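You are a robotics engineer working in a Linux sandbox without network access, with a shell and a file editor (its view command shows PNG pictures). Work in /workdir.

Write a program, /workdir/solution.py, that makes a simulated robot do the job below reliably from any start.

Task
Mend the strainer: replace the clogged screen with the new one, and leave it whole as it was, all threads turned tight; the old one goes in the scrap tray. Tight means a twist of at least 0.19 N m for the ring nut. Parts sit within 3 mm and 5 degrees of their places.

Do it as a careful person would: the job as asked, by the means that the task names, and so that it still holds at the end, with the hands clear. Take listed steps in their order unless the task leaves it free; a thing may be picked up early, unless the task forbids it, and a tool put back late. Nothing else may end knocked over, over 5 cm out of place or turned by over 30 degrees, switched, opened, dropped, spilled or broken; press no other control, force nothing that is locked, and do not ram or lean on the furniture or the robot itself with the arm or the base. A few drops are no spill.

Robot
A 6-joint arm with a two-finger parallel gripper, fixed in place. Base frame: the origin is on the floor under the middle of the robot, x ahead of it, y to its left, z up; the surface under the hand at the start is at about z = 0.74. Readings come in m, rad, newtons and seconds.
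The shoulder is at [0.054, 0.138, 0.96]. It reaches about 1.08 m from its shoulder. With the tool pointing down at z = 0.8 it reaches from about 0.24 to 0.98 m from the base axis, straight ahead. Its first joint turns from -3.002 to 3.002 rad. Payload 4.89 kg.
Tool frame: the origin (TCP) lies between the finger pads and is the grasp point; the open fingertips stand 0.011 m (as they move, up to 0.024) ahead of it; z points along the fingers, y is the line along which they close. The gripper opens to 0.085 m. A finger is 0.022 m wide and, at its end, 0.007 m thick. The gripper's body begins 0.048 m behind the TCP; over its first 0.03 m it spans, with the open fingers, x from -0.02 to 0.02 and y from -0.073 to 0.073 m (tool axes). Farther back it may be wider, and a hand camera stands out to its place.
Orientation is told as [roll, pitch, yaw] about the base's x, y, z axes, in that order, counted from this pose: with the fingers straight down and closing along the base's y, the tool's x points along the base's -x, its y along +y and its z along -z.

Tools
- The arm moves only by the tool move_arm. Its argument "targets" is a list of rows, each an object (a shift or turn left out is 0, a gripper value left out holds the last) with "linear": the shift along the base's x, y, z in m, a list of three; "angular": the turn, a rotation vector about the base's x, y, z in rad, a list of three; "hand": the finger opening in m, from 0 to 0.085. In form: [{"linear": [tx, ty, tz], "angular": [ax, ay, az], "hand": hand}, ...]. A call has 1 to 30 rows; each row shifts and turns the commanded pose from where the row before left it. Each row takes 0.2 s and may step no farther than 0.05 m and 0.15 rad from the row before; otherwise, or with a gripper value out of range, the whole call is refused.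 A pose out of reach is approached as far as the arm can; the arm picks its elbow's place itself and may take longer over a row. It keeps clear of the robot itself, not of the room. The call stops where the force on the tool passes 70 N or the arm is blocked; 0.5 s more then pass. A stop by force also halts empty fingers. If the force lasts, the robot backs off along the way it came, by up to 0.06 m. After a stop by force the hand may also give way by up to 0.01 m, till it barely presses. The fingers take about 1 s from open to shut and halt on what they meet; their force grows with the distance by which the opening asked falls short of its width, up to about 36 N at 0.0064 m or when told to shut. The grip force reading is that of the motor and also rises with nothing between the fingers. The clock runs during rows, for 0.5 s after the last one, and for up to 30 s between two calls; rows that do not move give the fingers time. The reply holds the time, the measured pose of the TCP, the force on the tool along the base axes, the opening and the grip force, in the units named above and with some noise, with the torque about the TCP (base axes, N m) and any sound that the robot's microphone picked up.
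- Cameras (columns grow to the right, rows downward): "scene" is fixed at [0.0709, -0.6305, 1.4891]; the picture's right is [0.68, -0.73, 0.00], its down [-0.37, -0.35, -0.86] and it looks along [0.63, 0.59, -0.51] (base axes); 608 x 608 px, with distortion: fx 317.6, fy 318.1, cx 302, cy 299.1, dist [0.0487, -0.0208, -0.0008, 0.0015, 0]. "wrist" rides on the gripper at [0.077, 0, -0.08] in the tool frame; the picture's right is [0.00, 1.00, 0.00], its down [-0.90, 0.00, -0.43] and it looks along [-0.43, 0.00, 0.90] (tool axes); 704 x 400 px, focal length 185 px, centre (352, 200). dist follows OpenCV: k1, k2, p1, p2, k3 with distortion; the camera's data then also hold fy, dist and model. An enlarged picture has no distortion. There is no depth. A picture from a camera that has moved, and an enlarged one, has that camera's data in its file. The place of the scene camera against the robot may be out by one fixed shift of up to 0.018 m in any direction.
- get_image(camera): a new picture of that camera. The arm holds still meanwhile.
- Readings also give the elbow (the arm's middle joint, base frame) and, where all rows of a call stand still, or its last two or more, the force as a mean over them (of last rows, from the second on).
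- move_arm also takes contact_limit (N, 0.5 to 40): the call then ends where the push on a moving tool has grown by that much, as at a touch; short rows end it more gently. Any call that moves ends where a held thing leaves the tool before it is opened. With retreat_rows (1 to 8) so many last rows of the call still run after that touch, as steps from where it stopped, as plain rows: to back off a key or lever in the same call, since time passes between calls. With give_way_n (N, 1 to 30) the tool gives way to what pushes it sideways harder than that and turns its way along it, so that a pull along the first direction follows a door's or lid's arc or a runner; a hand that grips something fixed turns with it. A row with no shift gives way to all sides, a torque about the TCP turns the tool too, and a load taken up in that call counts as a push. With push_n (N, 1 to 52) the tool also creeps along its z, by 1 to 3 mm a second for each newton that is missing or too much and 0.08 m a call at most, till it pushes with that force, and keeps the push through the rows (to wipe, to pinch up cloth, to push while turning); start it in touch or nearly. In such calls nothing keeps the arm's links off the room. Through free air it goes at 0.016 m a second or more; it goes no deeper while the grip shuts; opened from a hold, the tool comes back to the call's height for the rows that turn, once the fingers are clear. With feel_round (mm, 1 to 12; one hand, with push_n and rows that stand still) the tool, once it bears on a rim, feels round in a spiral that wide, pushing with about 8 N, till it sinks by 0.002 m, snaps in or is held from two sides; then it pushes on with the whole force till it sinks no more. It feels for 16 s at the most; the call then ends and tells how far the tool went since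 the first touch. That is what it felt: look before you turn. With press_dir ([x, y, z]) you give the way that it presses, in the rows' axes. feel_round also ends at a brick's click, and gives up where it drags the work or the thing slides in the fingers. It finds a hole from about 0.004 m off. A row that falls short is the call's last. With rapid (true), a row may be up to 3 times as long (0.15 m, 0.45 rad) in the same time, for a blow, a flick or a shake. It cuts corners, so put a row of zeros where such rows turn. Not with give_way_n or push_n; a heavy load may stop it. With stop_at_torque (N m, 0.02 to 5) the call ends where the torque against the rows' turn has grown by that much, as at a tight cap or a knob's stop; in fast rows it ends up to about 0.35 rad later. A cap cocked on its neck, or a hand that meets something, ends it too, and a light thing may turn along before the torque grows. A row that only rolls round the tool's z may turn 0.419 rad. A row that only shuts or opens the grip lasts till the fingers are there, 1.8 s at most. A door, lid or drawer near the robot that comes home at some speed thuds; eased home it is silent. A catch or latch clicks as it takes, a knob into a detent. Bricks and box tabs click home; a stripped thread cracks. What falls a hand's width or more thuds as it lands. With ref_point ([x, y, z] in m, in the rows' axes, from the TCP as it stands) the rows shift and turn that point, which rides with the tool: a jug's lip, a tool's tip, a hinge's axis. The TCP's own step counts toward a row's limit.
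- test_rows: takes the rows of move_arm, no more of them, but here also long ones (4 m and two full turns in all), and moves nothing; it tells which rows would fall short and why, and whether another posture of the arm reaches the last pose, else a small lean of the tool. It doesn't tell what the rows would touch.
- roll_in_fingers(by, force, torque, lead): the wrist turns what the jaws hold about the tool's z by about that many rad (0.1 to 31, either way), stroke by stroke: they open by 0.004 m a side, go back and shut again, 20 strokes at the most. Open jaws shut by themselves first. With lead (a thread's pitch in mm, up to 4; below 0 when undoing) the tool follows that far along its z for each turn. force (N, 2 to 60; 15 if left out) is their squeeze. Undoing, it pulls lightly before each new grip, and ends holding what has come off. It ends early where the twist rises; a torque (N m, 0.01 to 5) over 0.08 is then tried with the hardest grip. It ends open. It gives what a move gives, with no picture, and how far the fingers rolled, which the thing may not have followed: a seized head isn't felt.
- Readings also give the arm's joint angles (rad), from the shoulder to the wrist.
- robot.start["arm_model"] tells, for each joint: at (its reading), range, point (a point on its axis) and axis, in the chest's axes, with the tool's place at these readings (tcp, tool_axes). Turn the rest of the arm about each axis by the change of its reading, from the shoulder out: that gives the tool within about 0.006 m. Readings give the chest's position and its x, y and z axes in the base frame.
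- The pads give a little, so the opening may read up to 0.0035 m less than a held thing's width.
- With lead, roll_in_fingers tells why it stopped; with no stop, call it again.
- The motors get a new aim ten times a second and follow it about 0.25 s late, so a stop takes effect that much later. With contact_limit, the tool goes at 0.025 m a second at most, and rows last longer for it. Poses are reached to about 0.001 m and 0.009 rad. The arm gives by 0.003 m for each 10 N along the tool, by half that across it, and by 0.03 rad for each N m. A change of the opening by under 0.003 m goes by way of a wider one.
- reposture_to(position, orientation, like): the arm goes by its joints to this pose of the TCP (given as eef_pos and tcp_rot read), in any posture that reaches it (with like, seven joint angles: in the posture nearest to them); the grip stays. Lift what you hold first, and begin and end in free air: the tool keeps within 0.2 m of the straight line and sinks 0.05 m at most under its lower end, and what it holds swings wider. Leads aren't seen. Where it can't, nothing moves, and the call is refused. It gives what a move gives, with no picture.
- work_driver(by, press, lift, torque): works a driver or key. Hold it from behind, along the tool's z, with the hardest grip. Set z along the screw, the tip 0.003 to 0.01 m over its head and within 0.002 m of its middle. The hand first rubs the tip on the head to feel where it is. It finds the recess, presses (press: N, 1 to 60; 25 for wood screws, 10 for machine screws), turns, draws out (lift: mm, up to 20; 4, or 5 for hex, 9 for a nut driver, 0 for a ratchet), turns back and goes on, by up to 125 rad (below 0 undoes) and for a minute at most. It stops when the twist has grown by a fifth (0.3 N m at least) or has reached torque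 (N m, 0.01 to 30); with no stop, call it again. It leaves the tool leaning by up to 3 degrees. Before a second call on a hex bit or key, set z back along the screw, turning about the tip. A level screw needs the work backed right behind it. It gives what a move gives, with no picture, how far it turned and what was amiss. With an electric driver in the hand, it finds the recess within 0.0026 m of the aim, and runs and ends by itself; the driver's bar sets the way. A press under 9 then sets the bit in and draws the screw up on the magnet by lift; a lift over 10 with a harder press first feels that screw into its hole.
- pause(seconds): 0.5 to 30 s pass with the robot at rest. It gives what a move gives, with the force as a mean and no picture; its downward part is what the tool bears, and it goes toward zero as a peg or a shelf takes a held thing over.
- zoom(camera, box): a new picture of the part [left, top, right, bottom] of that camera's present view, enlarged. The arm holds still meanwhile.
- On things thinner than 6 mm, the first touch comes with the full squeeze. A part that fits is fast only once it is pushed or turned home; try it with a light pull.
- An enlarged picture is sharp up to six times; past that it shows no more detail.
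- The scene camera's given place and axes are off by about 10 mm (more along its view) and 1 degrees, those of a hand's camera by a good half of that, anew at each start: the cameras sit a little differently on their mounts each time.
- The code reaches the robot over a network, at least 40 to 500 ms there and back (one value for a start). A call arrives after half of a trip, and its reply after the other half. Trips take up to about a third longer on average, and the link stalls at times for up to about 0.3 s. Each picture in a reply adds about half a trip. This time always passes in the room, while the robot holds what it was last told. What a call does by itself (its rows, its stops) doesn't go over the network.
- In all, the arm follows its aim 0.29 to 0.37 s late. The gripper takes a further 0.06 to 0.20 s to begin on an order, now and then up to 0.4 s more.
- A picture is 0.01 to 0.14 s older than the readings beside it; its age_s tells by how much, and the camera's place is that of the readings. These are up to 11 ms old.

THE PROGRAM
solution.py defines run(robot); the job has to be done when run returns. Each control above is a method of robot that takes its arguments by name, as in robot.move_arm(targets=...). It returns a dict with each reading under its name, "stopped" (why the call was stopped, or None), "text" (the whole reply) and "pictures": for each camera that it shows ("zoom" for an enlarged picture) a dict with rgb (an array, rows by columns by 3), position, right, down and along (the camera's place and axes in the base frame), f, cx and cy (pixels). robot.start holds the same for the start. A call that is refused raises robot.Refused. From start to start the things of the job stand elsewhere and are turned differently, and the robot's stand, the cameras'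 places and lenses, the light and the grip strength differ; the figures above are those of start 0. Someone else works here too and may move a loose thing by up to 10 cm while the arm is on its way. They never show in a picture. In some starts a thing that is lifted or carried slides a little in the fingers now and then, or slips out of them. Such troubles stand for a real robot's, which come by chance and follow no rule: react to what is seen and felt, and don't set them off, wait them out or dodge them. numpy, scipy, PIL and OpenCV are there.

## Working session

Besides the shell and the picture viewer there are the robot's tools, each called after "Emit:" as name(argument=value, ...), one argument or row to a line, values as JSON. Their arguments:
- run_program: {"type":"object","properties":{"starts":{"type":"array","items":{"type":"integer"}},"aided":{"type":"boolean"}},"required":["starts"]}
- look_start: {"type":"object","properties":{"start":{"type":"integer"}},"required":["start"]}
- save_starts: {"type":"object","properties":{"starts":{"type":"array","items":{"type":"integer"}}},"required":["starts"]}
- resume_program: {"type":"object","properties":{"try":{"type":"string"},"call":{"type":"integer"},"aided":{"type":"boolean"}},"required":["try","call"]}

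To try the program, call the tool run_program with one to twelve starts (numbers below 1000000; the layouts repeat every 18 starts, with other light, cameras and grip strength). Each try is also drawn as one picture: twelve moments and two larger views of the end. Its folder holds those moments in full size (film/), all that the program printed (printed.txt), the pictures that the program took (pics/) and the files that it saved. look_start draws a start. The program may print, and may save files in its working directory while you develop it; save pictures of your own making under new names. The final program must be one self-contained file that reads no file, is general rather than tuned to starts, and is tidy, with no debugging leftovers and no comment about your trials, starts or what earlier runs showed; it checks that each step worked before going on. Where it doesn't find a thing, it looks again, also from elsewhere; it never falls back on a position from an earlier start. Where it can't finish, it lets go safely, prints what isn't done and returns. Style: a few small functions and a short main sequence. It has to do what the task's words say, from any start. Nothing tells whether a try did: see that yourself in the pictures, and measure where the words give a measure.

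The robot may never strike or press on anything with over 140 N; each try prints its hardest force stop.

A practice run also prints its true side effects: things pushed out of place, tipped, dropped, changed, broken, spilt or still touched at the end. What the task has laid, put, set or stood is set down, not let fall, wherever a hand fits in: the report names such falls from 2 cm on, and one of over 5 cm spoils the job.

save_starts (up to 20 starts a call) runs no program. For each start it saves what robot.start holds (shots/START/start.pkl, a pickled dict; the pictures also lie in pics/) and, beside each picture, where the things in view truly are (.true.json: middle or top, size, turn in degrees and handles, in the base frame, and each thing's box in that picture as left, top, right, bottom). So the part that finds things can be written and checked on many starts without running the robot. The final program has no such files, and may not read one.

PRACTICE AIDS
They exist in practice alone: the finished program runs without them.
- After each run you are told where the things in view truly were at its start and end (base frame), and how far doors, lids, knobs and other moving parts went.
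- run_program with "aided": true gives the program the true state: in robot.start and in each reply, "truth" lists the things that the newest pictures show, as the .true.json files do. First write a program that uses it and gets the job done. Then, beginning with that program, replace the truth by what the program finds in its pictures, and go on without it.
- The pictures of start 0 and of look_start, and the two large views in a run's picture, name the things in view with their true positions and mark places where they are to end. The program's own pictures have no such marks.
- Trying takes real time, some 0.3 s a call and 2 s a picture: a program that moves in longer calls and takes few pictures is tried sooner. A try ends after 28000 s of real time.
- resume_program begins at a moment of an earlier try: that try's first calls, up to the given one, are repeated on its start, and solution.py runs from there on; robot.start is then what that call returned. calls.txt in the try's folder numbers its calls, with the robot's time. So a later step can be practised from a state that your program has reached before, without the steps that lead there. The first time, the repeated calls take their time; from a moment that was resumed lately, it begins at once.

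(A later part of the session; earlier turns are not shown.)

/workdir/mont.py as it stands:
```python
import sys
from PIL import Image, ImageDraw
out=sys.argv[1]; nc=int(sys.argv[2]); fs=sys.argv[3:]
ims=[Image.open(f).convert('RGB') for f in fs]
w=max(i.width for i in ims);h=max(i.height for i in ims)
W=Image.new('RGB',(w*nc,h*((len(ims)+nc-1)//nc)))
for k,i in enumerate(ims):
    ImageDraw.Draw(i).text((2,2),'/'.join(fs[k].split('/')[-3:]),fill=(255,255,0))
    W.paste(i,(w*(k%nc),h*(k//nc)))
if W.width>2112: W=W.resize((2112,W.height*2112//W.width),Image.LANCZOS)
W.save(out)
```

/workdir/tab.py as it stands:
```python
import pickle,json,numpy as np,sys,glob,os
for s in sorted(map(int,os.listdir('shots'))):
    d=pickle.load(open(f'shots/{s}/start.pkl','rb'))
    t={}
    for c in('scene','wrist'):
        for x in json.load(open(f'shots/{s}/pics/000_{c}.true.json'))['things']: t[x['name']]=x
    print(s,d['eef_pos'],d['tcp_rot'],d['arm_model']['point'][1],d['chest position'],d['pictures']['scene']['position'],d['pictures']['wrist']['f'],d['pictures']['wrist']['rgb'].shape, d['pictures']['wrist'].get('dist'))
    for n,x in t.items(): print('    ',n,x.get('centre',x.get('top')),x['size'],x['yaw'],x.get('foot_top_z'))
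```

```bash
cd /workdir; cut -c1-260 runs/005_start0/printed.txt | head -32; python3 mont.py m1.png 3 $(ls runs/005_start0/pics/*zoom.png | tail -n 10)
```

```text
start {'time_s': 181.9, 'eef_pos': [0.6642, 0.5225, 0.8474], 'tcp_rot': [0.007, -0.019, -3.056], 'contact_force': [0.8, -0.1, -0.4], 'moment': [0.01, -0.01, 0.01], 'gripper_width': 0.057, 'gripper_force': 35.6, 'stopped': 'it has come off its thread and is sti
lift {'time_s': 185.5, 'eef_pos': [0.6637, 0.5219, 0.917], 'tcp_rot': [0.007, -0.019, -3.056], 'contact_force': [-1.1, -0.1, 0.0], 'moment': [0.01, 0.0, 0.0], 'gripper_width': 0.057, 'gripper_force': 35.6, 'stopped': None}
  T strainer bowl [0.663, 0.522, 0.844] -45.0 0
  T ring nut [0.663, 0.522, 0.896] 95.0 2
 {'time_s': 191.4, 'eef_pos': [0.6633, 0.5209, 0.9506], 'tcp_rot': [0.002, 0.0, 0.782], 'contact_force': [0.2, -0.5, 0.6], 'moment': [0.02, 0.01, -0.02], 'gripper_width': 0.057, 'gripper_force': 35.5, 'stopped': None}
  T strainer bowl [0.663, 0.522, 0.844] -45.0 0
  T ring nut [0.664, 0.521, 0.929] -45.0 1
ring down {'time_s': 197.6, 'eef_pos': [0.5015, 0.4725, 0.7713], 'tcp_rot': [0.002, 0.0, 0.783], 'contact_force': [0.0, 0.0, 0.2], 'moment': [0.01, 0.03, -0.01], 'gripper_width': 0.057, 'gripper_force': 35.2, 'stopped': "stopped in row 8: the force on the tool
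hand {'time_s': 199.4, 'eef_pos': [0.5014, 0.4725, 0.7713], 'tcp_rot': [0.002, 0.0, 0.783], 'contact_force': [-0.5, 0.6, 0.1], 'moment': [0.01, 0.01, 0.0], 'gripper_width': 0.0798, 'gripper_force': 0.1, 'stopped': None}
  T ring nut [0.502, 0.473, 0.75] -45.0 0
hand {'time_s': 208.1, 'eef_pos': [0.6627, 0.5216, 0.8628], 'tcp_rot': [-0.007, -0.004, 0.784], 'contact_force': [0.5, 0.1, 1.0], 'moment': [0.0, 0.01, 0.02], 'gripper_width': 0.0378, 'gripper_force': 36.1, 'stopped': None}
  T strainer bowl [0.663, 0.522, 0.844] -45.0 0
lift {'time_s': 210.3, 'eef_pos': [0.6626, 0.5218, 0.8659], 'tcp_rot': [-0.007, -0.004, 0.784], 'contact_force': [-0.1, -0.4, 0.0], 'moment': [-0.01, 0.02, 0.03], 'gripper_width': 0.0378, 'gripper_force': 35.9, 'stopped': None}
lift {'time_s': 211.7, 'eef_pos': [0.6628, 0.5217, 0.8676], 'tcp_rot': [-0.007, -0.004, 0.784], 'contact_force': [0.0, -1.2, -0.3], 'moment': [0.0, 0.02, 0.01], 'gripper_width': 0.0378, 'gripper_force': 35.7, 'stopped': None}
lift {'time_s': 213.2, 'eef_pos': [0.6628, 0.5217, 0.8703], 'tcp_rot': [-0.007, -0.004, 0.784], 'contact_force': [-0.8, 0.7, -0.4], 'moment': [0.01, -0.01, 0.03], 'gripper_width': 0.0378, 'gripper_force': 36.0, 'stopped': None}
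lift {'time_s': 214.7, 'eef_pos': [0.6626, 0.5217, 0.872], 'tcp_rot': [-0.007, -0.004, 0.784], 'contact_force': [-0.3, -0.5, 0.4], 'moment': [0.02, -0.01, -0.04], 'gripper_width': 0.0378, 'gripper_force': 35.7, 'stopped': None}
lift {'time_s': 218.3, 'eef_pos': [0.6619, 0.5206, 0.9413], 'tcp_rot': [-0.007, -0.005, 0.784], 'contact_force': [0.1, 0.2, 0.1], 'moment': [0.03, 0.02, -0.01], 'gripper_width': 0.0378, 'gripper_force': 35.6, 'stopped': None}
  T strainer bowl [0.663, 0.521, 0.922] -45.0 0
  T clogged screen [0.663, 0.522, 0.832] -45.0 0
bowl down {'time_s': 224.0, 'eef_pos': [0.6125, 0.3592, 0.791], 'tcp_rot': [-0.005, -0.002, 0.785], 'contact_force': [0.5, 0.8, 0.7], 'moment': [0.05, -0.01, -0.01], 'gripper_width': 0.0378, 'gripper_force': 36.0, 'stopped': "stopped in row 5: the force on the
hand {'time_s': 226.1, 'eef_pos': [0.6124, 0.3591, 0.7909], 'tcp_rot': [-0.005, -0.002, 0.784], 'contact_force': [0.2, 0.4, -0.2], 'moment': [0.01, -0.03, -0.01], 'gripper_width': 0.0802, 'gripper_force': 0.1, 'stopped': None}
  T strainer bowl [0.613, 0.36, 0.772] -45.0 0
  T clogged screen [0.663, 0.522, 0.832] -45.0 0
hand {'time_s': 235.3, 'eef_pos': [0.664, 0.5212, 0.8589], 'tcp_rot': [0.002, -0.003, 0.789], 'contact_force': [0.1, 0.9, 0.8], 'moment': [-0.03, 0.01, -0.03], 'gripper_width': 0.024, 'gripper_force': 35.8, 'stopped': None}
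  T clogged screen [0.664, 0.521, 0.832] -45.0 0
lift {'time_s': 237.3, 'eef_pos': [0.6644, 0.522, 0.8606], 'tcp_rot': [0.004, -0.002, 0.789], 'contact_force': [-1.2, -0.9, -0.4], 'moment': [0.0, 0.08, 0.03], 'gripper_width': 0.024, 'gripper_force': 35.9, 'stopped': None}
lift {'time_s': 238.7, 'eef_pos': [0.6644, 0.5216, 0.8624], 'tcp_rot': [0.007, -0.002, 0.789], 'contact_force': [-2.3, 1.1, -0.4], 'moment': [0.08, 0.16, 0.02], 'gripper_width': 0.024, 'gripper_force': 36.1, 'stopped': None}
lift {'time_s': 240.2, 'eef_pos': [0.6647, 0.5221, 0.864], 'tcp_rot': [0.005, 0.002, 0.789], 'contact_force': [-1.3, 0.1, -0.5], 'moment': [-0.03, 0.13, 0.03], 'gripper_width': 0.024, 'gripper_force': 35.5, 'stopped': None}
lift {'time_s': 241.7, 'eef_pos': [0.6646, 0.5215, 0.8666], 'tcp_rot': [0.007, 0.0, 0.789], 'contact_force': [-2.7, 0.5, -0.7], 'moment': [0.06, 0.16, -0.04], 'gripper_width': 0.024, 'gripper_force': 35.6, 'stopped': None}
lift {'time_s': 243.2, 'eef_pos': [0.6646, 0.5215, 0.869], 'tcp_rot': [0.007, 0.0, 0.789], 'contact_force': [-2.7, 0.3, 0.4], 'moment': [0.02, 0.17, -0.03], 'gripper_width': 0.024, 'gripper_force': 36.0, 'stopped': None}
lift {'time_s': 244.8, 'eef_pos': [0.6645, 0.5214, 0.8714], 'tcp_rot': [0.002, -0.003, 0.789], 'contact_force': [-0.2, -0.8, 0.4], 'moment': [-0.01, -0.01, -0.05], 'gripper_width': 0.024, 'gripper_force': 35.8, 'stopped': None}
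lift {'time_s': 246.3, 'eef_pos': [0.6653, 0.5209, 0.8732], 'tcp_rot': [0.002, -0.003, 0.789], 'contact_force': [0.2, 0.4, 0.1], 'moment': [-0.01, -0.01, 0.01], 'gripper_width': 0.024, 'gripper_force': 36.0, 'stopped': None}
```

View /workdir/m1.png

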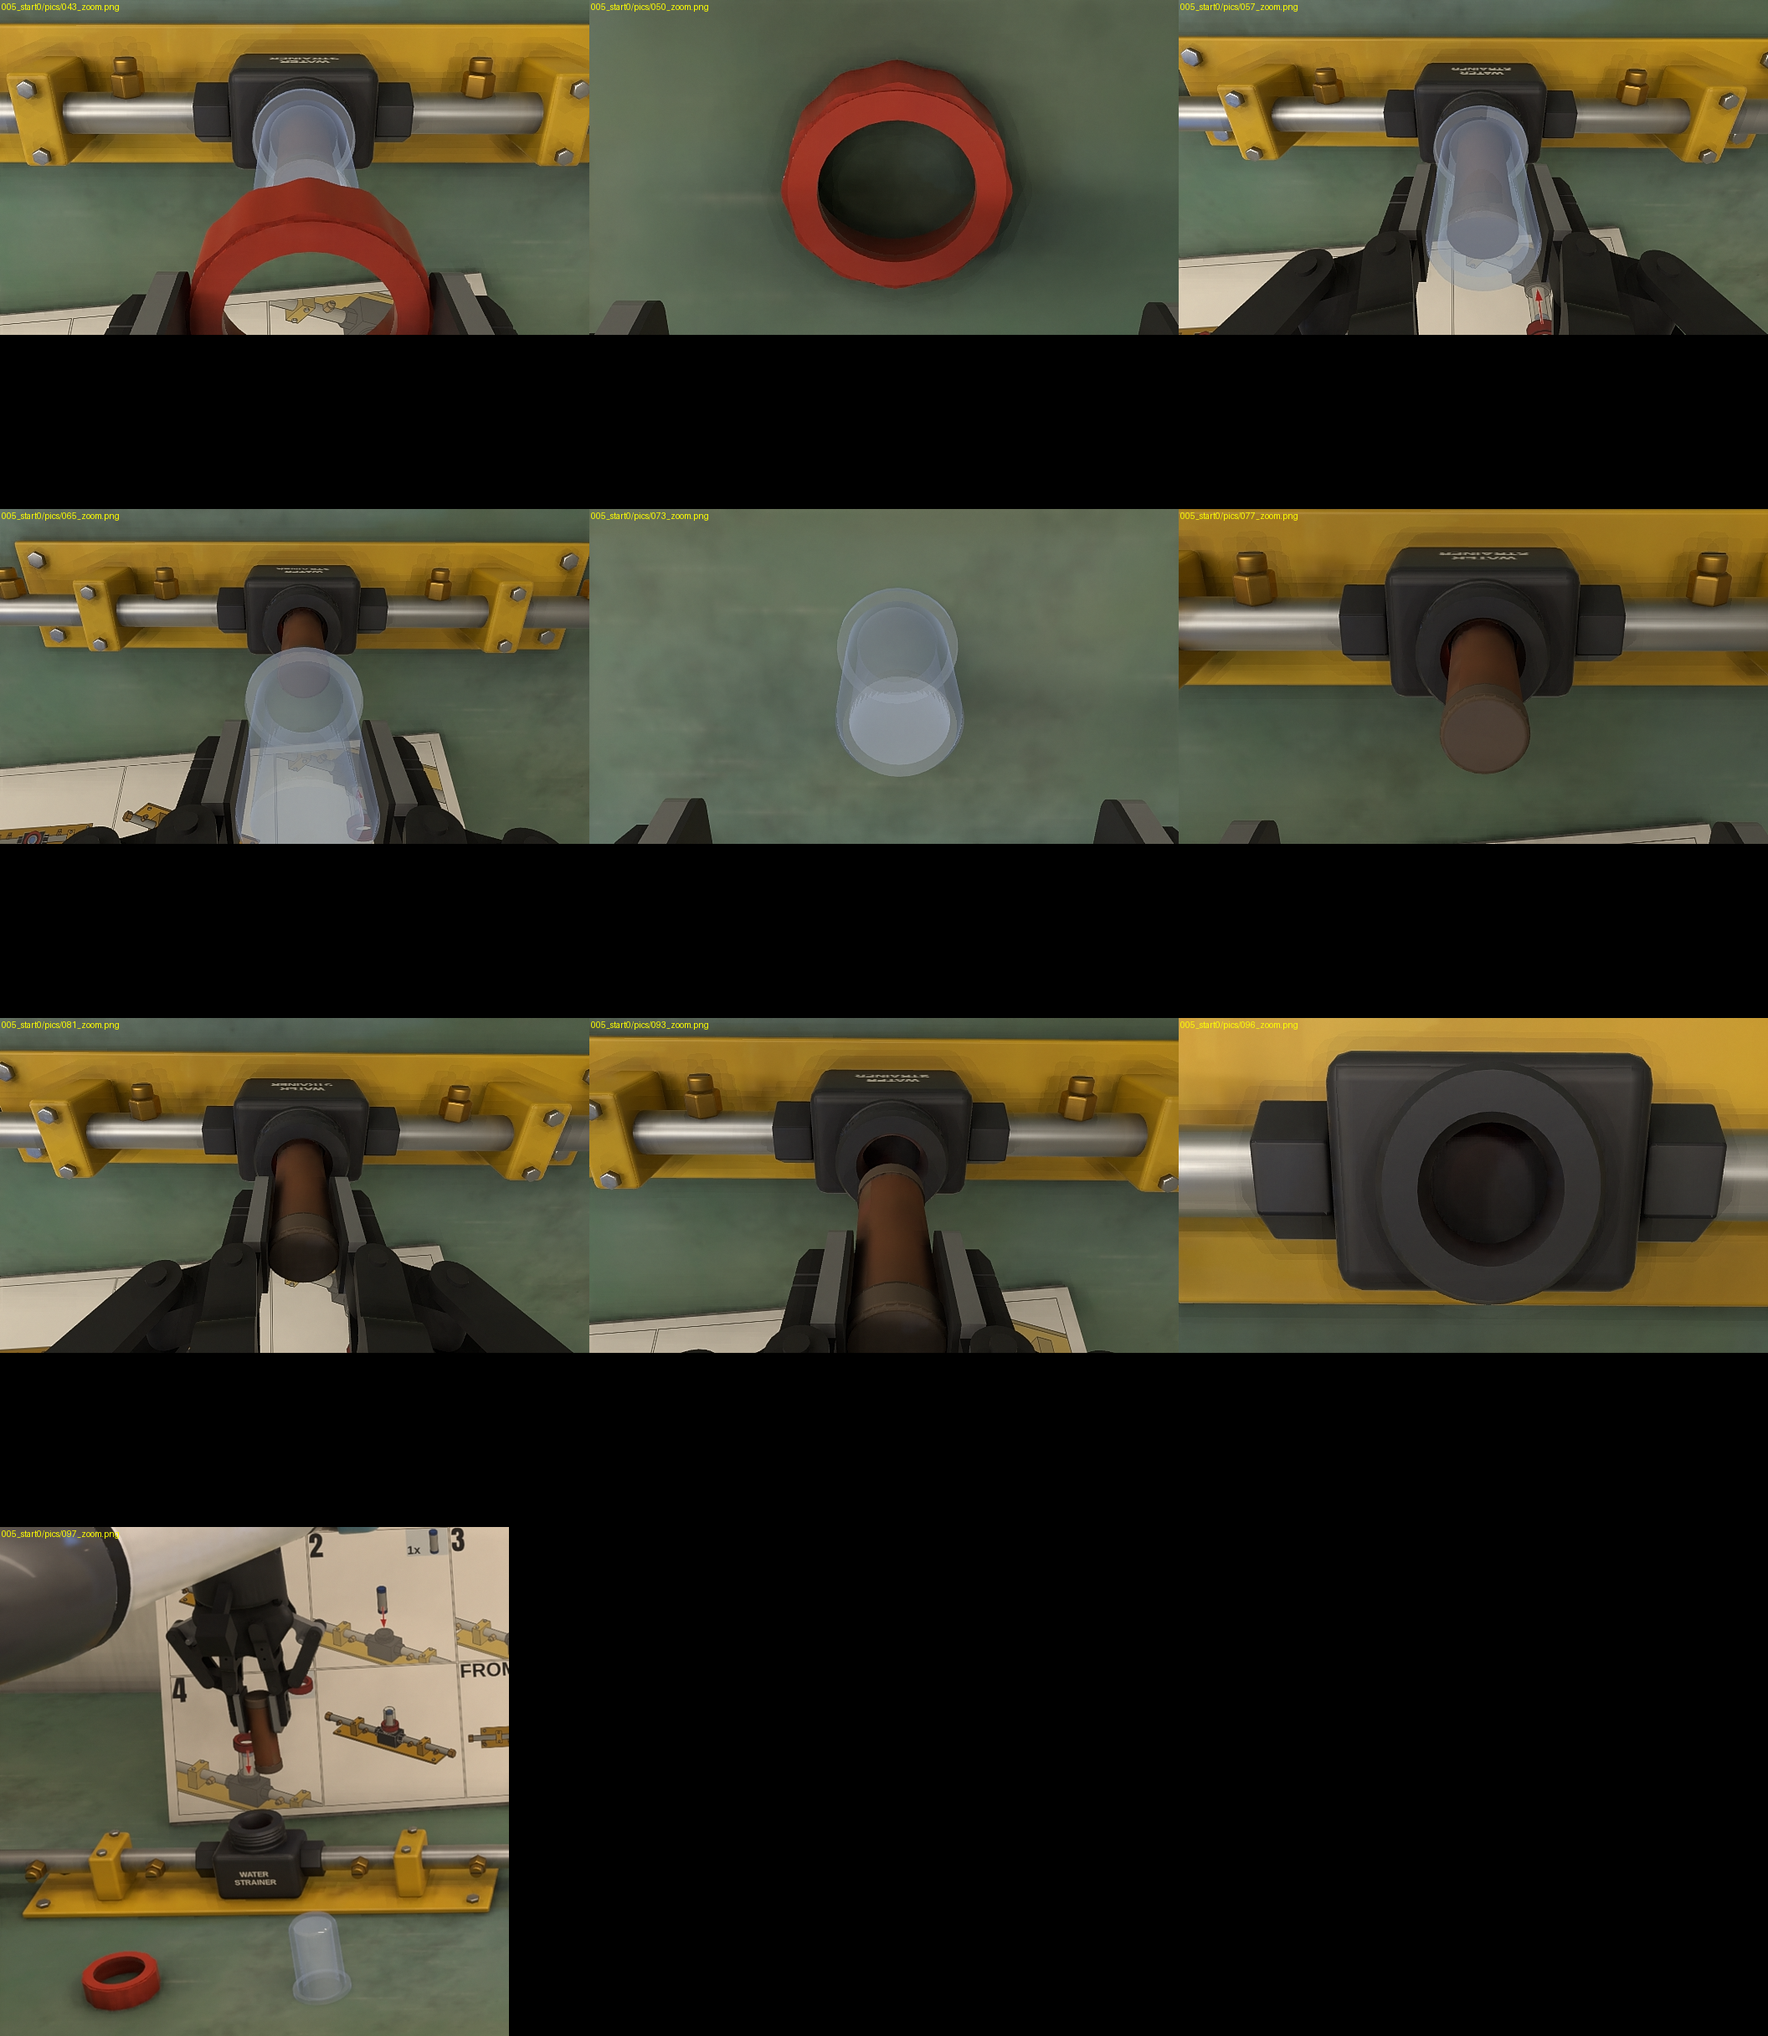

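```bash
cd /workdir; cat > e5.py <<'E'
def run(robot):
    cmd=np.array(robot.start['eef_pos']); R=Rot.identity()
    def mv(d,a=(0,0,0),n=1,still=0,**kw):
        nonlocal cmd,R
        d=np.array(d,float);a=np.array(a,float)
        l=robot.move_arm(targets=[dict(linear=(d/n).tolist(),angular=(a/n).tolist())]*n+[dict(linear=[0,0,0])]*still,**kw)
        cmd=cmd+d; R=Rot.from_rotvec(a)*R
        e=(np.array(l['eef_pos'])-cmd)*1000; er=(Rot.from_euler('xyz',l['tcp_rot'])*R.inv()).as_rotvec()*1000
        print(l['time_s'],np.round(d*1000,1),a,'err',np.round(e,1),np.round(er,0),l['joint angles'])
        return e/1000
    mv([0,0,0])
    mv([0.1,0.25,-0.1],[0,0,0.785],n=8)
    mv([0,0,0]);mv([0,0,0])
    for d in ([0,0,-.05],[0,0,-.02],[0,0,-.005],[0,0,.005],[0,0,.02],[.02,.02,0],[-.02,-.02,0],[.02,-.02,0],[-.02,.02,0]):
        mv(d); mv([0,0,0])
    for i in range(5): mv([.0003,.0003,0])
    for i in range(7): mv([-.0003,-.0003,0])
    for i in range(5): mv([.0003,-.0003,0])
    for i in range(7): mv([-.0003,.0003,0])
    for i in range(8): mv([0,0,-0.005])
E
cat lib.py e5.py > solution.py
```

```text
(no output)
```

Emit:
run_program(
  starts=[0],
  aided=true,
)

```text
start 0: the program ran to its end; ended at 60 s after 54 calls; force stops 0; side effects: none; picture: runs/006_start0/film.png
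truly, at the start (base frame, m): new screen middle [0.456, 0.656, 0.776], turned 133.0 degrees; strainer bowl middle [0.663, 0.522, 0.844], turned -45.0 degrees; ring nut middle [0.663, 0.522, 0.811], turned -45.0 degrees; clogged screen middle [0.663, 0.522, 0.832], turned -45.0 degrees; scrap tray top [0.868, 0.246, 0.744], turned -45.0 degrees
truly, at the end (base frame, m): new screen middle [0.456, 0.656, 0.776], turned 133.0 degrees; strainer bowl middle [0.663, 0.522, 0.844], turned -45.0 degrees; ring nut middle [0.663, 0.522, 0.811], turned -45.0 degrees; clogged screen middle [0.663, 0.522, 0.832], turned -45.0 degrees; scrap tray top [0.868, 0.246, 0.744], turned -45.0 degrees; scrap tray middle [0.868, 0.246, 0.755], turned -45.0 degrees; leaflet middle [0.886, 0.634, 0.873], turned -39.0 degrees
 0.] err [ 0.1 -0.1  0.1] [-4. -1. -3.] [0.421, 0.545, 0.0, 1.339, 1.883, 1.574, -0.361]
37.8 [-0.3 -0.3  0. ] [0. 0. 0.] err [-0.3 -0.3  0.1] [-4. -1. -3.] [0.421, 0.541, 0.0, 1.342, 1.883, 1.574, -0.361]
38.9 [ 0.3 -0.3  0. ] [0. 0. 0.] err [ 0.1 -0.9  0. ] [-4. -1. -3.] [0.419, 0.543, 0.0, 1.34, 1.883, 1.574, -0.363]
40.0 [ 0.3 -0.3  0. ] [0. 0. 0.] err [-0.2 -0.6  0. ] [-4. -1. -3.] [0.419, 0.543, 0.0, 1.34, 1.883, 1.574, -0.363]
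41.1 [ 0.3 -0.3  0. ] [0. 0. 0.] err [-0.5 -0.3  0. ] [-4. -1. -3.] [0.419, 0.543, 0.0, 1.34, 1.883, 1.574, -0.363]
42.2 [ 0.3 -0.3  0. ] [0. 0. 0.] err [-0.8  0.   0. ] [-4. -1. -3.] [0.419, 0.543, 0.0, 1.34, 1.883, 1.574, -0.363]
43.3 [ 0.3 -0.3  0. ] [0. 0. 0.] err [-0.5 -0.4  0.1] [-4. -1. -3.] [0.419, 0.543, 0.0, 1.34, 1.883, 1.574, -0.365]
44.4 [-0.3  0.3  0. ] [0. 0. 0.] err [-0.2 -0.7  0.1] [-4. -1. -3.] [0.419, 0.543, 0.0, 1.34, 1.883, 1.574, -0.365]
45.4 [-0.3  0.3  0. ] [0. 0. 0.] err [ 0.1 -1.   0.1] [-4. -1. -3.] [0.419, 0.543, 0.0, 1.34, 1.883, 1.574, -0.365]
46.5 [-0.3  0.3  0. ] [0. 0. 0.] err [ 0.4 -1.3  0.1] [-4. -1. -3.] [0.419, 0.543, 0.0, 1.34, 1.883, 1.574, -0.365]
47.6 [-0.3  0.3  0. ] [0. 0. 0.] err [ 0.  -0.6  0.1] [-4. -1. -3.] [0.419, 0.543, 0.0, 1.342, 1.883, 1.574, -0.363]
48.6 [-0.3  0.3  0. ] [0. 0. 0.] err [-0.2 -0.2  0.2] [-4. -1. -3.] [0.421, 0.541, 0.0, 1.342, 1.883, 1.574, -0.361]
49.8 [-0.3  0.3  0. ] [0. 0. 0.] err [-0.7  0.   0.3] [-4. -1. -3.] [0.422, 0.541, 0.0, 1.342, 1.883, 1.574, -0.36]
50.8 [-0.3  0.3  0. ] [0. 0. 0.] err [-0.4 -0.3  0.3] [-4. -1. -3.] [0.422, 0.541, 0.0, 1.342, 1.883, 1.574, -0.36]
51.9 [ 0.  0. -5.] [0. 0. 0.] err [-0.4 -0.2  1.2] [-3. -3. -3.] [0.422, 0.545, 0.0, 1.349, 1.894, 1.574, -0.36]
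53.0 [ 0.  0. -5.] [0. 0. 0.] err [-0.4 -0.3  1. ] [-3. -3. -3.] [0.422, 0.548, 0.0, 1.356, 1.904, 1.574, -0.36]
54.0 [ 0.  0. -5.] [0. 0. 0.] err [-0.6 -0.3  0.5] [-4. -1. -3.] [0.422, 0.553, 0.0, 1.363, 1.916, 1.574, -0.36]
55.1 [ 0.  0. -5.] [0. 0. 0.] err [-0.2 -0.1  0.9] [-4. -1. -3.] [0.422, 0.557, 0.0, 1.37, 1.927, 1.574, -0.36]
56.2 [ 0.  0. -5.] [0. 0. 0.] err [-0.4 -0.2  0.8] [-4. -1. -3.] [0.422, 0.56, 0.0, 1.377, 1.937, 1.574, -0.36]
57.3 [ 0.  0. -5.] [0. 0. 0.] err [-0.3 -0.3  0.6] [-4. -1. -3.] [0.422, 0.565, 0.0, 1.384, 1.95, 1.574, -0.36]
58.4 [ 0.  0. -5.] [0. 0. 0.] err [-0.3 -0.1  0.6] [-3. -3. -3.] [0.422, 0.571, 0.0, 1.391, 1.96, 1.574, -0.36]
59.5 [ 0.  0. -5.] [0. 0. 0.] err [-0.5 -0.2  0.4] [-4. -1. -3.] [0.422, 0.574, 0.0, 1.396, 1.972, 1.574, -0.36]
```

Emit:
save_starts(
  starts=[18,19,20,30,36,48],
)

```text
shots/18: start.pkl, pics/000_scene.true.json, pics/000_wrist.true.json
shots/19: start.pkl, pics/000_scene.true.json, pics/000_wrist.true.json
shots/20: start.pkl, pics/000_scene.true.json, pics/000_wrist.true.json
shots/30: start.pkl, pics/000_scene.true.json, pics/000_wrist.true.json
shots/36: start.pkl, pics/000_scene.true.json, pics/000_wrist.true.json
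shots/48: start.pkl, pics/000_scene.true.json, pics/000_wrist.true.json
```

```bash
cd /workdir; cat runs/$(ls runs | tail -1)/printed.txt; python3 tab.py | tail -36
```

```text
1.1 [0. 0. 0.] [0. 0. 0.] err [ 0.  -0.1  0. ] [0. 0. 0.] [0.044, -0.014, 0.0, 1.665, 1.651, 1.571, 0.044]
3.5 [ 100.  250. -100.] [0.    0.    0.785] err [-1.3  0.4  0.2] [-5.  1. -1.] [0.422, 0.513, 0.0, 1.255, 1.766, 1.576, -0.36]
4.6 [0. 0. 0.] [0. 0. 0.] err [-1.3  0.3  0.1] [-2. -2. -3.] [0.422, 0.511, 0.0, 1.257, 1.77, 1.574, -0.36]
5.7 [0. 0. 0.] [0. 0. 0.] err [-1.3  0.3  0.1] [-2. -2. -3.] [0.422, 0.511, 0.0, 1.257, 1.77, 1.574, -0.36]
6.7 [  0.   0. -50.] [0. 0. 0.] err [ 0.  -1.1 -1.1] [-3.  0. -3.] [0.421, 0.545, 0.0, 1.34, 1.883, 1.574, -0.363]
7.8 [0. 0. 0.] [0. 0. 0.] err [ 0.  -0.9 -1. ] [-2. -2. -3.] [0.421, 0.545, 0.0, 1.342, 1.887, 1.574, -0.361]
8.9 [  0.   0. -20.] [0. 0. 0.] err [ 0.4 -0.6 -2.1] [-4. -1. -3.] [0.421, 0.562, 0.0, 1.37, 1.932, 1.574, -0.361]
10.0 [0. 0. 0.] [0. 0. 0.] err [ 0.3 -0.7 -2. ] [-2. -2. -3.] [0.421, 0.562, 0.0, 1.37, 1.932, 1.574, -0.361]
11.0 [ 0.  0. -5.] [0. 0. 0.] err [ 0.2 -0.9 -1.8] [-4. -1. -3.] [0.421, 0.565, 0.0, 1.377, 1.943, 1.574, -0.361]
12.1 [0. 0. 0.] [0. 0. 0.] err [ 0.2 -0.9 -1.8] [-4. -1. -3.] [0.421, 0.565, 0.0, 1.377, 1.943, 1.574, -0.361]
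13.2 [0. 0. 5.] [0. 0. 0.] err [ 1.   0.  -1.9] [-2. -2. -3.] [0.421, 0.564, 0.0, 1.367, 1.93, 1.574, -0.361]
14.2 [0. 0. 0.] [0. 0. 0.] err [ 1.  -0.1 -2. ] [-4. -1. -3.] [0.421, 0.564, 0.0, 1.367, 1.93, 1.574, -0.361]
15.3 [ 0.  0. 20.] [0. 0. 0.] err [-0.3 -1.4 -0.7] [-4. -1. -3.] [0.421, 0.543, 0.0, 1.342, 1.885, 1.574, -0.363]
16.4 [0. 0. 0.] [0. 0. 0.] err [-0.2 -1.4 -0.7] [-4. -1. -3.] [0.421, 0.543, 0.0, 1.342, 1.885, 1.574, -0.363]
17.4 [20. 20.  0.] [0. 0. 0.] err [-0.3 -1.7 -0.3] [-4. -1. -3.] [0.435, 0.609, 0.0, 1.234, 1.843, 1.574, -0.349]
18.5 [0. 0. 0.] [0. 0. 0.] err [-0.4 -1.8 -0.5] [-2. -2. -3.] [0.435, 0.609, 0.0, 1.236, 1.845, 1.574, -0.349]
19.6 [-20. -20.   0.] [0. 0. 0.] err [ 0.8 -0.4 -1.4] [-2. -2. -3.] [0.421, 0.546, 0.0, 1.339, 1.887, 1.573, -0.363]
20.6 [0. 0. 0.] [0. 0. 0.] err [ 0.9 -0.5 -1.3] [-4. -1. -3.] [0.421, 0.546, 0.0, 1.337, 1.885, 1.574, -0.361]
21.7 [ 20. -20.   0.] [0. 0. 0.] err [ 0.  -1.1 -1. ] [-1. -1. -1.] [0.382, 0.557, 0.0, 1.319, 1.878, 1.573, -0.401]
22.8 [0. 0. 0.] [0. 0. 0.] err [ 0.1 -1.3 -0.9] [-2. -2. -1.] [0.382, 0.557, 0.0, 1.319, 1.878, 1.574, -0.4]
23.9 [-20.  20.   0.] [0. 0. 0.] err [ 1.2 -2.6  0.8] [-4. -1. -3.] [0.419, 0.543, 0.0, 1.339, 1.881, 1.574, -0.365]
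24.9 [0. 0. 0.] [0. 0. 0.] err [ 0.9 -2.4  0.8] [-3. -3. -3.] [0.419, 0.543, 0.0, 1.339, 1.881, 1.574, -0.365]
26.0 [0.3 0.3 0. ] [0. 0. 0.] err [ 0.6 -2.7  0.8] [-4. -1. -3.] [0.419, 0.543, 0.0, 1.339, 1.881, 1.574, -0.365]
27.1 [0.3 0.3 0. ] [0. 0. 0.] err [ 0.9 -2.   0.8] [-3. -3. -3.] [0.419, 0.545, 0.0, 1.335, 1.88, 1.574, -0.363]
28.2 [0.3 0.3 0. ] [0. 0. 0.] err [-0.1 -1.6  0.8] [-4. -1. -3.] [0.421, 0.545, 0.0, 1.335, 1.88, 1.574, -0.363]
29.2 [0.3 0.3 0. ] [0. 0. 0.] err [-0.3 -0.8  0. ] [-3. -3. -3.] [0.422, 0.546, 0.0, 1.333, 1.881, 1.574, -0.361]
30.3 [0.3 0.3 0. ] [0. 0. 0.] err [-0.1 -0.3  0. ] [-3. -3. -3.] [0.422, 0.548, 0.0, 1.33, 1.88, 1.574, -0.36]
31.4 [-0.3 -0.3  0. ] [0. 0. 0.] err [-0.6 -0.8  0.1] [-4. -1. -3.] [0.422, 0.546, 0.0, 1.335, 1.881, 1.574, -0.361]
32.4 [-0.3 -0.3  0. ] [0. 0. 0.] err [-0.2 -0.5  0.2] [-4. -1. -3.] [0.422, 0.546, 0.0, 1.333, 1.881, 1.574, -0.361]
33.5 [-0.3 -0.3  0. ] [0. 0. 0.] err [ 0.1 -0.2  0.2] [-4. -1. -3.] [0.422, 0.546, 0.0, 1.333, 1.881, 1.574, -0.361]
34.6 [-0.3 -0.3  0. ] [0. 0. 0.] err [-0.5 -0.7  0. ] [-4. -1. -3.] [0.421, 0.545, 0.0, 1.339, 1.883, 1.574, -0.361]
35.7 [-0.3 -0.3  0. ] [0. 0. 0.] err [-0.2 -0.4  0.1] [-4. -1. -3.] [0.421, 0.545, 0.0, 1.339, 1.883, 1.574, -0.361]
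36.7 [-0.3 -0.3  0. ] [0. 0. 0.] err [ 0.1 -0.1  0.1] [-4. -1. -3.] [0.421, 0.545, 0.0, 1.339, 1.883, 1.574, -0.361]
37.8 [-0.3 -0.3  0. ] [0. 0. 0.] err [-0.3 -0.3  0.1] [-4. -1. -3.] [0.421, 0.541, 0.0, 1.342, 1.883, 1.574, -0.361]
38.9 [ 0.3 -0.3  0. ] [0. 0. 0.] err [ 0.1 -0.9  0. ] [-4. -1. -3.] [0.419, 0.543, 0.0, 1.34, 1.883, 1.574, -0.363]
40.0 [ 0.3 -0.3  0. ] [0. 0. 0.] err [-0.2 -0.6  0. ] [-4. -1. -3.] [0.419, 0.543, 0.0, 1.34, 1.883, 1.574, -0.363]
41.1 [ 0.3 -0.3  0. ] [0. 0. 0.] err [-0.5 -0.3  0. ] [-4. -1. -3.] [0.419, 0.543, 0.0, 1.34, 1.883, 1.574, -0.363]
42.2 [ 0.3 -0.3  0. ] [0. 0. 0.] err [-0.8  0.   0. ] [-4. -1. -3.] [0.419, 0.543, 0.0, 1.34, 1.883, 1.574, -0.363]
43.3 [ 0.3 -0.3  0. ] [0. 0. 0.] err [-0.5 -0.4  0.1] [-4. -1. -3.] [0.419, 0.543, 0.0, 1.34, 1.883, 1.574, -0.365]
44.4 [-0.3  0.3  0. ] [0. 0. 0.] err [-0.2 -0.7  0.1] [-4. -1. -3.] [0.419, 0.543, 0.0, 1.34, 1.883, 1.574, -0.365]
45.4 [-0.3  0.3  0. ] [0. 0. 0.] err [ 0.1 -1.   0.1] [-4. -1. -3.] [0.419, 0.543, 0.0, 1.34, 1.883, 1.574, -0.365]
46.5 [-0.3  0.3  0. ] [0. 0. 0.] err [ 0.4 -1.3  0.1] [-4. -1. -3.] [0.419, 0.543, 0.0, 1.34, 1.883, 1.574, -0.365]
47.6 [-0.3  0.3  0. ] [0. 0. 0.] err [ 0.  -0.6  0.1] [-4. -1. -3.] [0.419, 0.543, 0.0, 1.342, 1.883, 1.574, -0.363]
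48.6 [-0.3  0.3  0. ] [0. 0. 0.] err [-0.2 -0.2  0.2] [-4. -1. -3.] [0.421, 0.541, 0.0, 1.342, 1.883, 1.574, -0.361]
49.8 [-0.3  0.3  0. ] [0. 0. 0.] err [-0.7  0.   0.3] [-4. -1. -3.] [0.422, 0.541, 0.0, 1.342, 1.883, 1.574, -0.36]
50.8 [-0.3  0.3  0. ] [0. 0. 0.] err [-0.4 -0.3  0.3] [-4. -1. -3.] [0.422, 0.541, 0.0, 1.342, 1.883, 1.574, -0.36]
51.9 [ 0.  0. -5.] [0. 0. 0.] err [-0.4 -0.2  1.2] [-3. -3. -3.] [0.422, 0.545, 0.0, 1.349, 1.894, 1.574, -0.36]
53.0 [ 0.  0. -5.] [0. 0. 0.] err [-0.4 -0.3  1. ] [-3. -3. -3.] [0.422, 0.548, 0.0, 1.356, 1.904, 1.574, -0.36]
54.0 [ 0.  0. -5.] [0. 0. 0.] err [-0.6 -0.3  0.5] [-4. -1. -3.] [0.422, 0.553, 0.0, 1.363, 1.916, 1.574, -0.36]
55.1 [ 0.  0. -5.] [0. 0. 0.] err [-0.2 -0.1  0.9] [-4. -1. -3.] [0.422, 0.557, 0.0, 1.37, 1.927, 1.574, -0.36]
56.2 [ 0.  0. -5.] [0. 0. 0.] err [-0.4 -0.2  0.8] [-4. -1. -3.] [0.422, 0.56, 0.0, 1.377, 1.937, 1.574, -0.36]
57.3 [ 0.  0. -5.] [0. 0. 0.] err [-0.3 -0.3  0.6] [-4. -1. -3.] [0.422, 0.565, 0.0, 1.384, 1.95, 1.574, -0.36]
58.4 [ 0.  0. -5.] [0. 0. 0.] err [-0.3 -0.1  0.6] [-3. -3. -3.] [0.422, 0.571, 0.0, 1.391, 1.96, 1.574, -0.36]
59.5 [ 0.  0. -5.] [0. 0. 0.] err [-0.5 -0.2  0.4] [-4. -1. -3.] [0.422, 0.574, 0.0, 1.396, 1.972, 1.574, -0.36]
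     scrap tray [0.762, 0.211, 0.744] [0.124, 0.104] -45.0 None
18 [0.25, 0.4086, 1.0329] [0.0, 0.0, 0.001] [-0.0422, 0.0928, 0.0] [0.0001, 0.0001, 0.96] [ 0.0652 -0.6222  1.3364] 184.6 (400, 704, 3) None
     new screen [0.456, 0.656, 0.776] [0.024, 0.024, 0.072] 133.0 [0.74, 0.812]
     strainer bowl [0.663, 0.522, 0.844] [0.046, 0.046, 0.064] -45.0 [0.812, 0.876]
     ring nut [0.663, 0.522, 0.811] [0.057, 0.057, 0.02] -45.0 [0.801, 0.821]
     clogged screen [0.663, 0.522, 0.832] [0.024, 0.024, 0.072] -45.0 [0.796, 0.868]
     scrap tray [0.868, 0.246, 0.744] [0.124, 0.104] -45.0 None
19 [0.5582, 0.2571, 1.0853] [0.0, 0.0, 0.0] [0.0278, 0.1342, 0.0] [-0.0, -0.0001, 0.96] [ 0.0608 -0.6195  1.4989] 184.6 (400, 704, 3) None
     new screen [0.523, 0.464, 0.776] [0.024, 0.024, 0.072] -163.0 [0.74, 0.812]
     strainer bowl [0.663, 0.522, 0.844] [0.046, 0.046, 0.064] -45.0 [0.812, 0.876]
     ring nut [0.663, 0.522, 0.811] [0.057, 0.057, 0.02] -45.0 [0.801, 0.821]
     clogged screen [0.663, 0.522, 0.832] [0.024, 0.024, 0.072] -45.0 [0.796, 0.868]
     scrap tray [0.868, 0.246, 0.744] [0.124, 0.104] -45.0 None
20 [0.5434, 0.0319, 1.1151] [0.0, -0.002, 0.001] [0.0894, 0.1348, 0.0] [0.0, -0.0, 0.96] [ 0.0701 -0.633   1.4859] 184.6 (400, 704, 3) None
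     new screen [0.306, 0.692, 0.776] [0.024, 0.024, 0.072] 136.0 [0.74, 0.812]
     strainer bowl [0.628, 0.628, 0.844] [0.046, 0.046, 0.064] -45.0 [0.812, 0.876]
     ring nut [0.628, 0.628, 0.811] [0.057, 0.057, 0.02] -45.0 [0.801, 0.821]
     clogged screen [0.628, 0.628, 0.832] [0.024, 0.024, 0.072] -45.0 [0.796, 0.868]
     scrap tray [0.833, 0.352, 0.744] [0.124, 0.104] -45.0 None
30 [0.5466, -0.0088, 1.0949] [0.0, 0.0, -0.002] [0.1004, 0.132, 0.0] [-0.0002, 0.0, 0.9601] [0.2474 0.4829 1.499 ] 184.6 (400, 704, 3) None
     new screen [0.955, 0.145, 0.776] [0.024, 0.024, 0.072] -153.0 [0.74, 0.812]
     strainer bowl [0.888, 0.1, 0.844] [0.046, 0.046, 0.064] -90.0 [0.812, 0.876]
     ring nut [0.888, 0.1, 0.811] [0.057, 0.057, 0.02] -90.0 [0.801, 0.821]
     clogged screen [0.888, 0.1, 0.832] [0.024, 0.024, 0.072] -90.0 [0.796, 0.868]
     scrap tray [0.838, -0.24, 0.744] [0.124, 0.104] -90.0 None
36 [0.5606, 0.0002, 1.1074] [0.0, 0.0, 0.0] [0.097, 0.133, 0.0] [-0.0001, -0.0, 0.96] [ 0.064  -0.6264  1.3274] 184.6 (400, 704, 3) None
     new screen [0.456, 0.655, 0.776] [0.024, 0.024, 0.072] 133.0 [0.74, 0.812]
     strainer bowl [0.663, 0.522, 0.844] [0.046, 0.046, 0.064] -45.0 [0.812, 0.876]
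     ring nut [0.663, 0.522, 0.811] [0.057, 0.057, 0.02] -45.0 [0.801, 0.821]
     clogged screen [0.663, 0.522, 0.832] [0.024, 0.024, 0.072] -45.0 [0.796, 0.868]
48 [0.4776, 0.248, 1.0318] [0.0, 0.0, 0.0] [0.025, 0.1335, 0.0] [-0.0, -0.0, 0.9599] [0.4182 0.6332 1.484 ] 184.6 (400, 704, 3) None
     new screen [0.955, 0.145, 0.776] [0.024, 0.024, 0.072] -153.0 [0.74, 0.812]
     strainer bowl [0.888, 0.1, 0.844] [0.046, 0.046, 0.064] -90.0 [0.812, 0.876]
     ring nut [0.888, 0.1, 0.811] [0.057, 0.057, 0.02] -90.0 [0.801, 0.821]
     clogged screen [0.888, 0.1, 0.832] [0.024, 0.024, 0.072] -90.0 [0.796, 0.868]
     scrap tray [0.838, -0.24, 0.744] [0.124, 0.104] -90.0 None
```

```bash
cd /workdir; cat > a1.py <<'E'
import numpy as np, cv2
from scipy.spatial.transform import Rotation as Rot
UP=np.array([0,0,1.]); STILL=dict(linear=[0,0,0])
class Arm:
    def __init__(s, robot):
        s.r=robot; s.last=robot.start
    @property
    def pos(s): return np.array(s.last['eef_pos'])
    @property
    def rot(s): return Rot.from_euler('xyz', s.last['tcp_rot'])
    def go(s, p=None, yaw=None, rot=None, hand=None, step=0.04, astep=0.14, still=0, **kw):
        p=s.pos if p is None else np.array(p,float)
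        if yaw is not None: rot=Rot.from_euler('z',yaw)
        d=p-s.pos; a=np.zeros(3) if rot is None else (rot*s.rot.inv()).as_rotvec()
        if np.linalg.norm(a)<0.007: a=a*0
        n=int(max(1,np.ceil(np.linalg.norm(d)/step),np.ceil(np.linalg.norm(a)/astep)))
        rows=[dict(linear=(d/n).tolist(),angular=(a/n).tolist()) for _ in range(n)]+[STILL]*still
        if hand is not None: rows[0]['hand']=hand
        for i in range(0,len(rows),30):
            s.last=s.r.move_arm(targets=rows[i:i+30],**kw)
            if s.last['stopped']:
                s.say('STOP'); break
        return s.last
    def down(s,p,yaw=None,**kw):
        for h in (0.012,0.008,0.004,0):
            s.go(p+h*UP,yaw=yaw if h>0.01 else None,step=0.01,**kw)
            if s.last['stopped']: break
    def hand(s,w):
        s.last=s.r.move_arm(targets=[dict(hand=w),STILL,STILL]); s.say('hand')
    def say(s,tag=''):
        l=s.last
        print(tag,l['time_s'],l['eef_pos'],l['tcp_rot'],'F',l.get('mean force',l['contact_force']),'M',l['moment'],l['gripper_width'],l['gripper_force'],l['stopped'] or '', [x for x in l['text'].split('\n') if 'sound' in x or 'heard' in x or 'micro' in x] or '')
def tr(A,name):
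    for cam in ('wrist','scene'):
        r=A.r.get_image(camera=cam)
        for t in r['truth']:
            if t['name']==name and 'centre' in t:
                print('  T',name,t['centre'],t['yaw'],t.get('tilt'),'rel',np.round((np.array(t['centre'])-A.pos)*1000,1)); return np.array(t['centre'])
    print('  not seen',name)
def at(p,z): return np.array([p[0],p[1],z])
def run(robot):
    A=Arm(robot)
    T={t['name']:t for t in robot.start['truth']}
    S=at(T['ring nut']['centre'],0); Y=np.radians(T['ring nut']['yaw']+90)
    f=np.array([np.cos(Y),np.sin(Y),0]); l=np.cross(UP,f)
    H=0.95
    A.go(at(A.pos,1.05)); A.go(at(S-0.05*f,1.05),yaw=Y)
    N=tr(A,'new screen'); TR=tr(A,'scrap tray')
    if TR is None: TR=S-0.05*f-0.34*l
    cands=[S-a*f+b*l for a in(0.14,0.22) for b in(-0.07,0.07,-0.2,0.2)]
    cands=[c for c in cands if np.linalg.norm((c-N)[:2])>0.11]
    P1,P2=cands[:2]
    A.go(at(S,H),yaw=Y); A.down(at(S,0.831),Y); A.hand(0.05)
    for i in range(3):
        A.last=robot.roll_in_fingers(by=-25,force=20,lead=-3); A.say('undo'); print(A.last['text'].split('chest axes')[1].split('\n')[1:])
        tr(A,'ring nut')
        if A.last['gripper_force']>3: break
    A.go(at(A.pos,0.92),step=0.01,contact_limit=8); tr(A,'ring nut')
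    y=A.last['joint angles'][6]
    A.last=robot.move_arm(targets=[dict(angular=[0,0,-0.14])]*15)
    def carry(name,P,z):
        A.go(at(A.pos,max(A.pos[2],0.93))); A.go(at(P,max(z,A.pos[2])),yaw=Y); 
        if A.last['stopped']: 
            tr(A,name); raise SystemExit
        A.go(at(P,z))
        c=tr(A,name)
        if A.last['stopped'] or A.last['gripper_width']<0.01: raise SystemExit
        return c-A.pos
    def put(name,P,half,floor=0.74):
        o=carry(name,P,floor+0.09)
        A.go(at(P,floor+half-o[2]+0.008)); A.go(at(P,floor+half-o[2]-0.005),step=0.003,contact_limit=3)
        A.hand(A.last['gripper_width']+0.02); A.go(at(P,floor+0.12)); tr(A,name)
    def pick(name,P,z,w):
        A.go(at(A.pos,max(A.pos[2],0.92))); A.go(at(P,0.92),yaw=Y,hand=w)
        for i in range(3):
            c=tr(A,name)
            if np.linalg.norm((c-A.pos)[:2])<0.004: break
            A.go(at(c,0.92))
        A.down(at(c,z),Y); A.hand(0); tr(A,name)
        A.go(A.pos+0.03*UP,step=0.01,contact_limit=10)
        A.go(at(A.pos,H)); tr(A,name)
    try:
        put('ring nut',P1,0.01)
        pick('strainer bowl',S,0.860,0.07); put('strainer bowl',P2,0.032)
        pick('clogged screen',S,0.861,0.06); put('clogged screen',TR,0.036,0.744)
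        pick('new screen',N,0.805,0.06)
        o=carry('new screen',S,0.90)
        A.down(at(S-o,0.812+0.036-o[2]+0.002),Y); A.say('over'); tr(A,'new screen')
        A.go(at(A.pos,0.832-o[2]-0.004),step=0.003,contact_limit=6); A.say('in'); tr(A,'new screen')
        A.hand(0.05); A.go(at(S,0.92)); tr(A,'new screen')
        pick('strainer bowl',P2,0.788,0.07)
        o=carry('strainer bowl',S,0.94)
        A.down(at(S-o,0.868+0.032-o[2]+0.002),Y); A.say('over'); tr(A,'strainer bowl')
        A.down(at(S-o,0.844-o[2]+0.003),contact_limit=4); A.say('over'); tr(A,'strainer bowl')
        A.go(at(A.pos,0.844-o[2]-0.004),step=0.003,contact_limit=4); A.say('in'); tr(A,'strainer bowl')
        A.hand(0.06); A.go(at(S,0.92)); tr(A,'strainer bowl')
        pick('ring nut',P1,0.770,0.085)
        o=carry('ring nut',S,0.93)
        A.down(at(S-o,0.876+0.01-o[2]+0.002),Y); A.say('over'); tr(A,'ring nut')
        A.go(at(A.pos,0.815-o[2]),step=0.003,contact_limit=5); A.say('in'); tr(A,'ring nut'); tr(A,'strainer bowl')
        for i in range(3):
            A.last=robot.roll_in_fingers(by=25,force=20,lead=3,torque=0.3); A.say('do'); print(A.last['text'].split('chest axes')[1].split('\n')[1:])
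            tr(A,'ring nut')
            if A.last['stopped']: break
        A.hand(0.085); A.go(at(A.pos,H))
    except SystemExit: print('gave up')
E
cp a1.py solution.py
```

```text
(no output)
```

Emit:
run_program(
  starts=[0],
  aided=true,
)

```text
start 0: the program ran to its end; ended at 395 s after 156 calls; force stops 0; side effects: none; picture: runs/008_start0/film.png
truly, at the start (base frame, m): new screen middle [0.456, 0.656, 0.776], turned 133.0 degrees; strainer bowl middle [0.663, 0.522, 0.844], turned -45.0 degrees; ring nut middle [0.663, 0.522, 0.811], turned -45.0 degrees; clogged screen middle [0.663, 0.522, 0.832], turned -45.0 degrees; scrap tray top [0.868, 0.246, 0.744], turned -45.0 degrees
truly, at the end (base frame, m): new screen middle [0.664, 0.523, 0.832], turned 133.0 degrees; strainer bowl middle [0.664, 0.521, 0.844], turned -45.0 degrees; ring nut middle [0.663, 0.522, 0.811], turned -42.0 degrees; clogged screen middle [0.867, 0.245, 0.78], turned -45.0 degrees; scrap tray top [0.868, 0.246, 0.744], turned -45.0 degrees; leaflet middle [0.886, 0.634, 0.873], turned -39.0 degrees; scrap tray middle [0.868, 0.246, 0.755], turned -45.0 degrees
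ch as was asked; the commanded pose now lies on the row's line, as far along as the tool got 
in 266.6 [0.6645, 0.5209, 0.8607] [0.002, -0.002, 0.782] F [-0.5, 0.6, 0.3] M [0.0, -0.01, 0.0] 0.0378 35.1 stopped in row 3: the force on the tool changed by as much as was asked; the commanded pose now lies on the row's line, as far along as the tool got 
  T strainer bowl [0.664, 0.521, 0.844] -45.0 0 rel [ -0.5   0.1 -16.7]
hand 268.8 [0.6645, 0.5209, 0.8607] [0.002, -0.002, 0.782] F [-0.15, 0.14, 0.21] M [-0.03, 0.02, 0.01] 0.0606 0.0  
  T strainer bowl [0.664, 0.521, 0.844] -45.0 0 rel [ -0.7  -0.7 -77.4]
  T ring nut [0.615, 0.373, 0.75] -44.0 0 rel [   2.6   -0.4 -170. ]
hand 282.3 [0.6156, 0.373, 0.7708] [0.002, -0.002, 0.782] F [-0.14, 0.13, 0.23] M [0.01, 0.01, 0.0] 0.0567 35.2  
  T ring nut [0.616, 0.373, 0.75] -44.0 0 rel [  0.4   0.  -20.8]
  T ring nut [0.615, 0.373, 0.928] -44.0 0 rel [  0.3   0.  -21. ]
  T ring nut [0.664, 0.521, 0.91] -44.0 0 rel [  0.3   0.3 -21. ]
over 295.2 [0.6624, 0.5223, 0.9096] [0.002, -0.002, 0.782] F [0.3, -0.4, 0.5] M [-0.01, -0.03, 0.01] 0.0567 34.8  
  T ring nut [0.663, 0.522, 0.889] -44.0 0 rel [  0.6  -0.3 -20.6]
STOP 301.4 [0.6629, 0.5216, 0.8413] [0.002, -0.002, 0.782] F [-0.5, -0.5, 1.1] M [0.05, 0.0, 0.01] 0.0567 35.2 stopped in row 25: the force on the tool changed by as much as was asked; the commanded pose now lies on the row's line, as far along as the tool got 
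in 301.4 [0.6629, 0.5216, 0.8413] [0.002, -0.002, 0.782] F [-0.5, -0.5, 1.1] M [0.05, 0.0, 0.01] 0.0567 35.2 stopped in row 25: the force on the tool changed by as much as was asked; the commanded pose now lies on the row's line, as far along as the tool got 
  T ring nut [0.663, 0.522, 0.82] -44.0 0 rel [  0.1   0.4 -21.3]
  T strainer bowl [0.664, 0.521, 0.844] -45.0 0 rel [ 1.1 -0.6  2.7]
do 368.8 [0.663, 0.5217, 0.8348] [0.009, -0.012, -1.997] F [-0.1, 0.03, -0.06] M [-0.01, 0.0, 0.0] 0.0707 0.0  
['fingers rolled: 18.5', 'strokes: 7']
  T ring nut [0.663, 0.522, 0.811] -24.0 0 rel [  0.    0.3 -23.8]
do 391.4 [0.6629, 0.5219, 0.8359] [-0.007, 0.003, 0.616] F [0.0, -0.17, 0.14] M [-0.02, 0.01, 0.02] 0.0703 0.1 the twist at the wrist rose to the torque asked for 
['fingers rolled: 0.401', 'strokes: 2', 'stopped: the twist at the wrist rose to the torque asked for']
  T ring nut [0.663, 0.522, 0.811] -42.0 0 rel [  0.1   0.1 -24.9]
hand 393.4 [0.6629, 0.5219, 0.8359] [-0.007, 0.003, 0.616] F [-0.16, 0.02, 0.07] M [0.03, 0.01, 0.0] 0.0853 0.1
```

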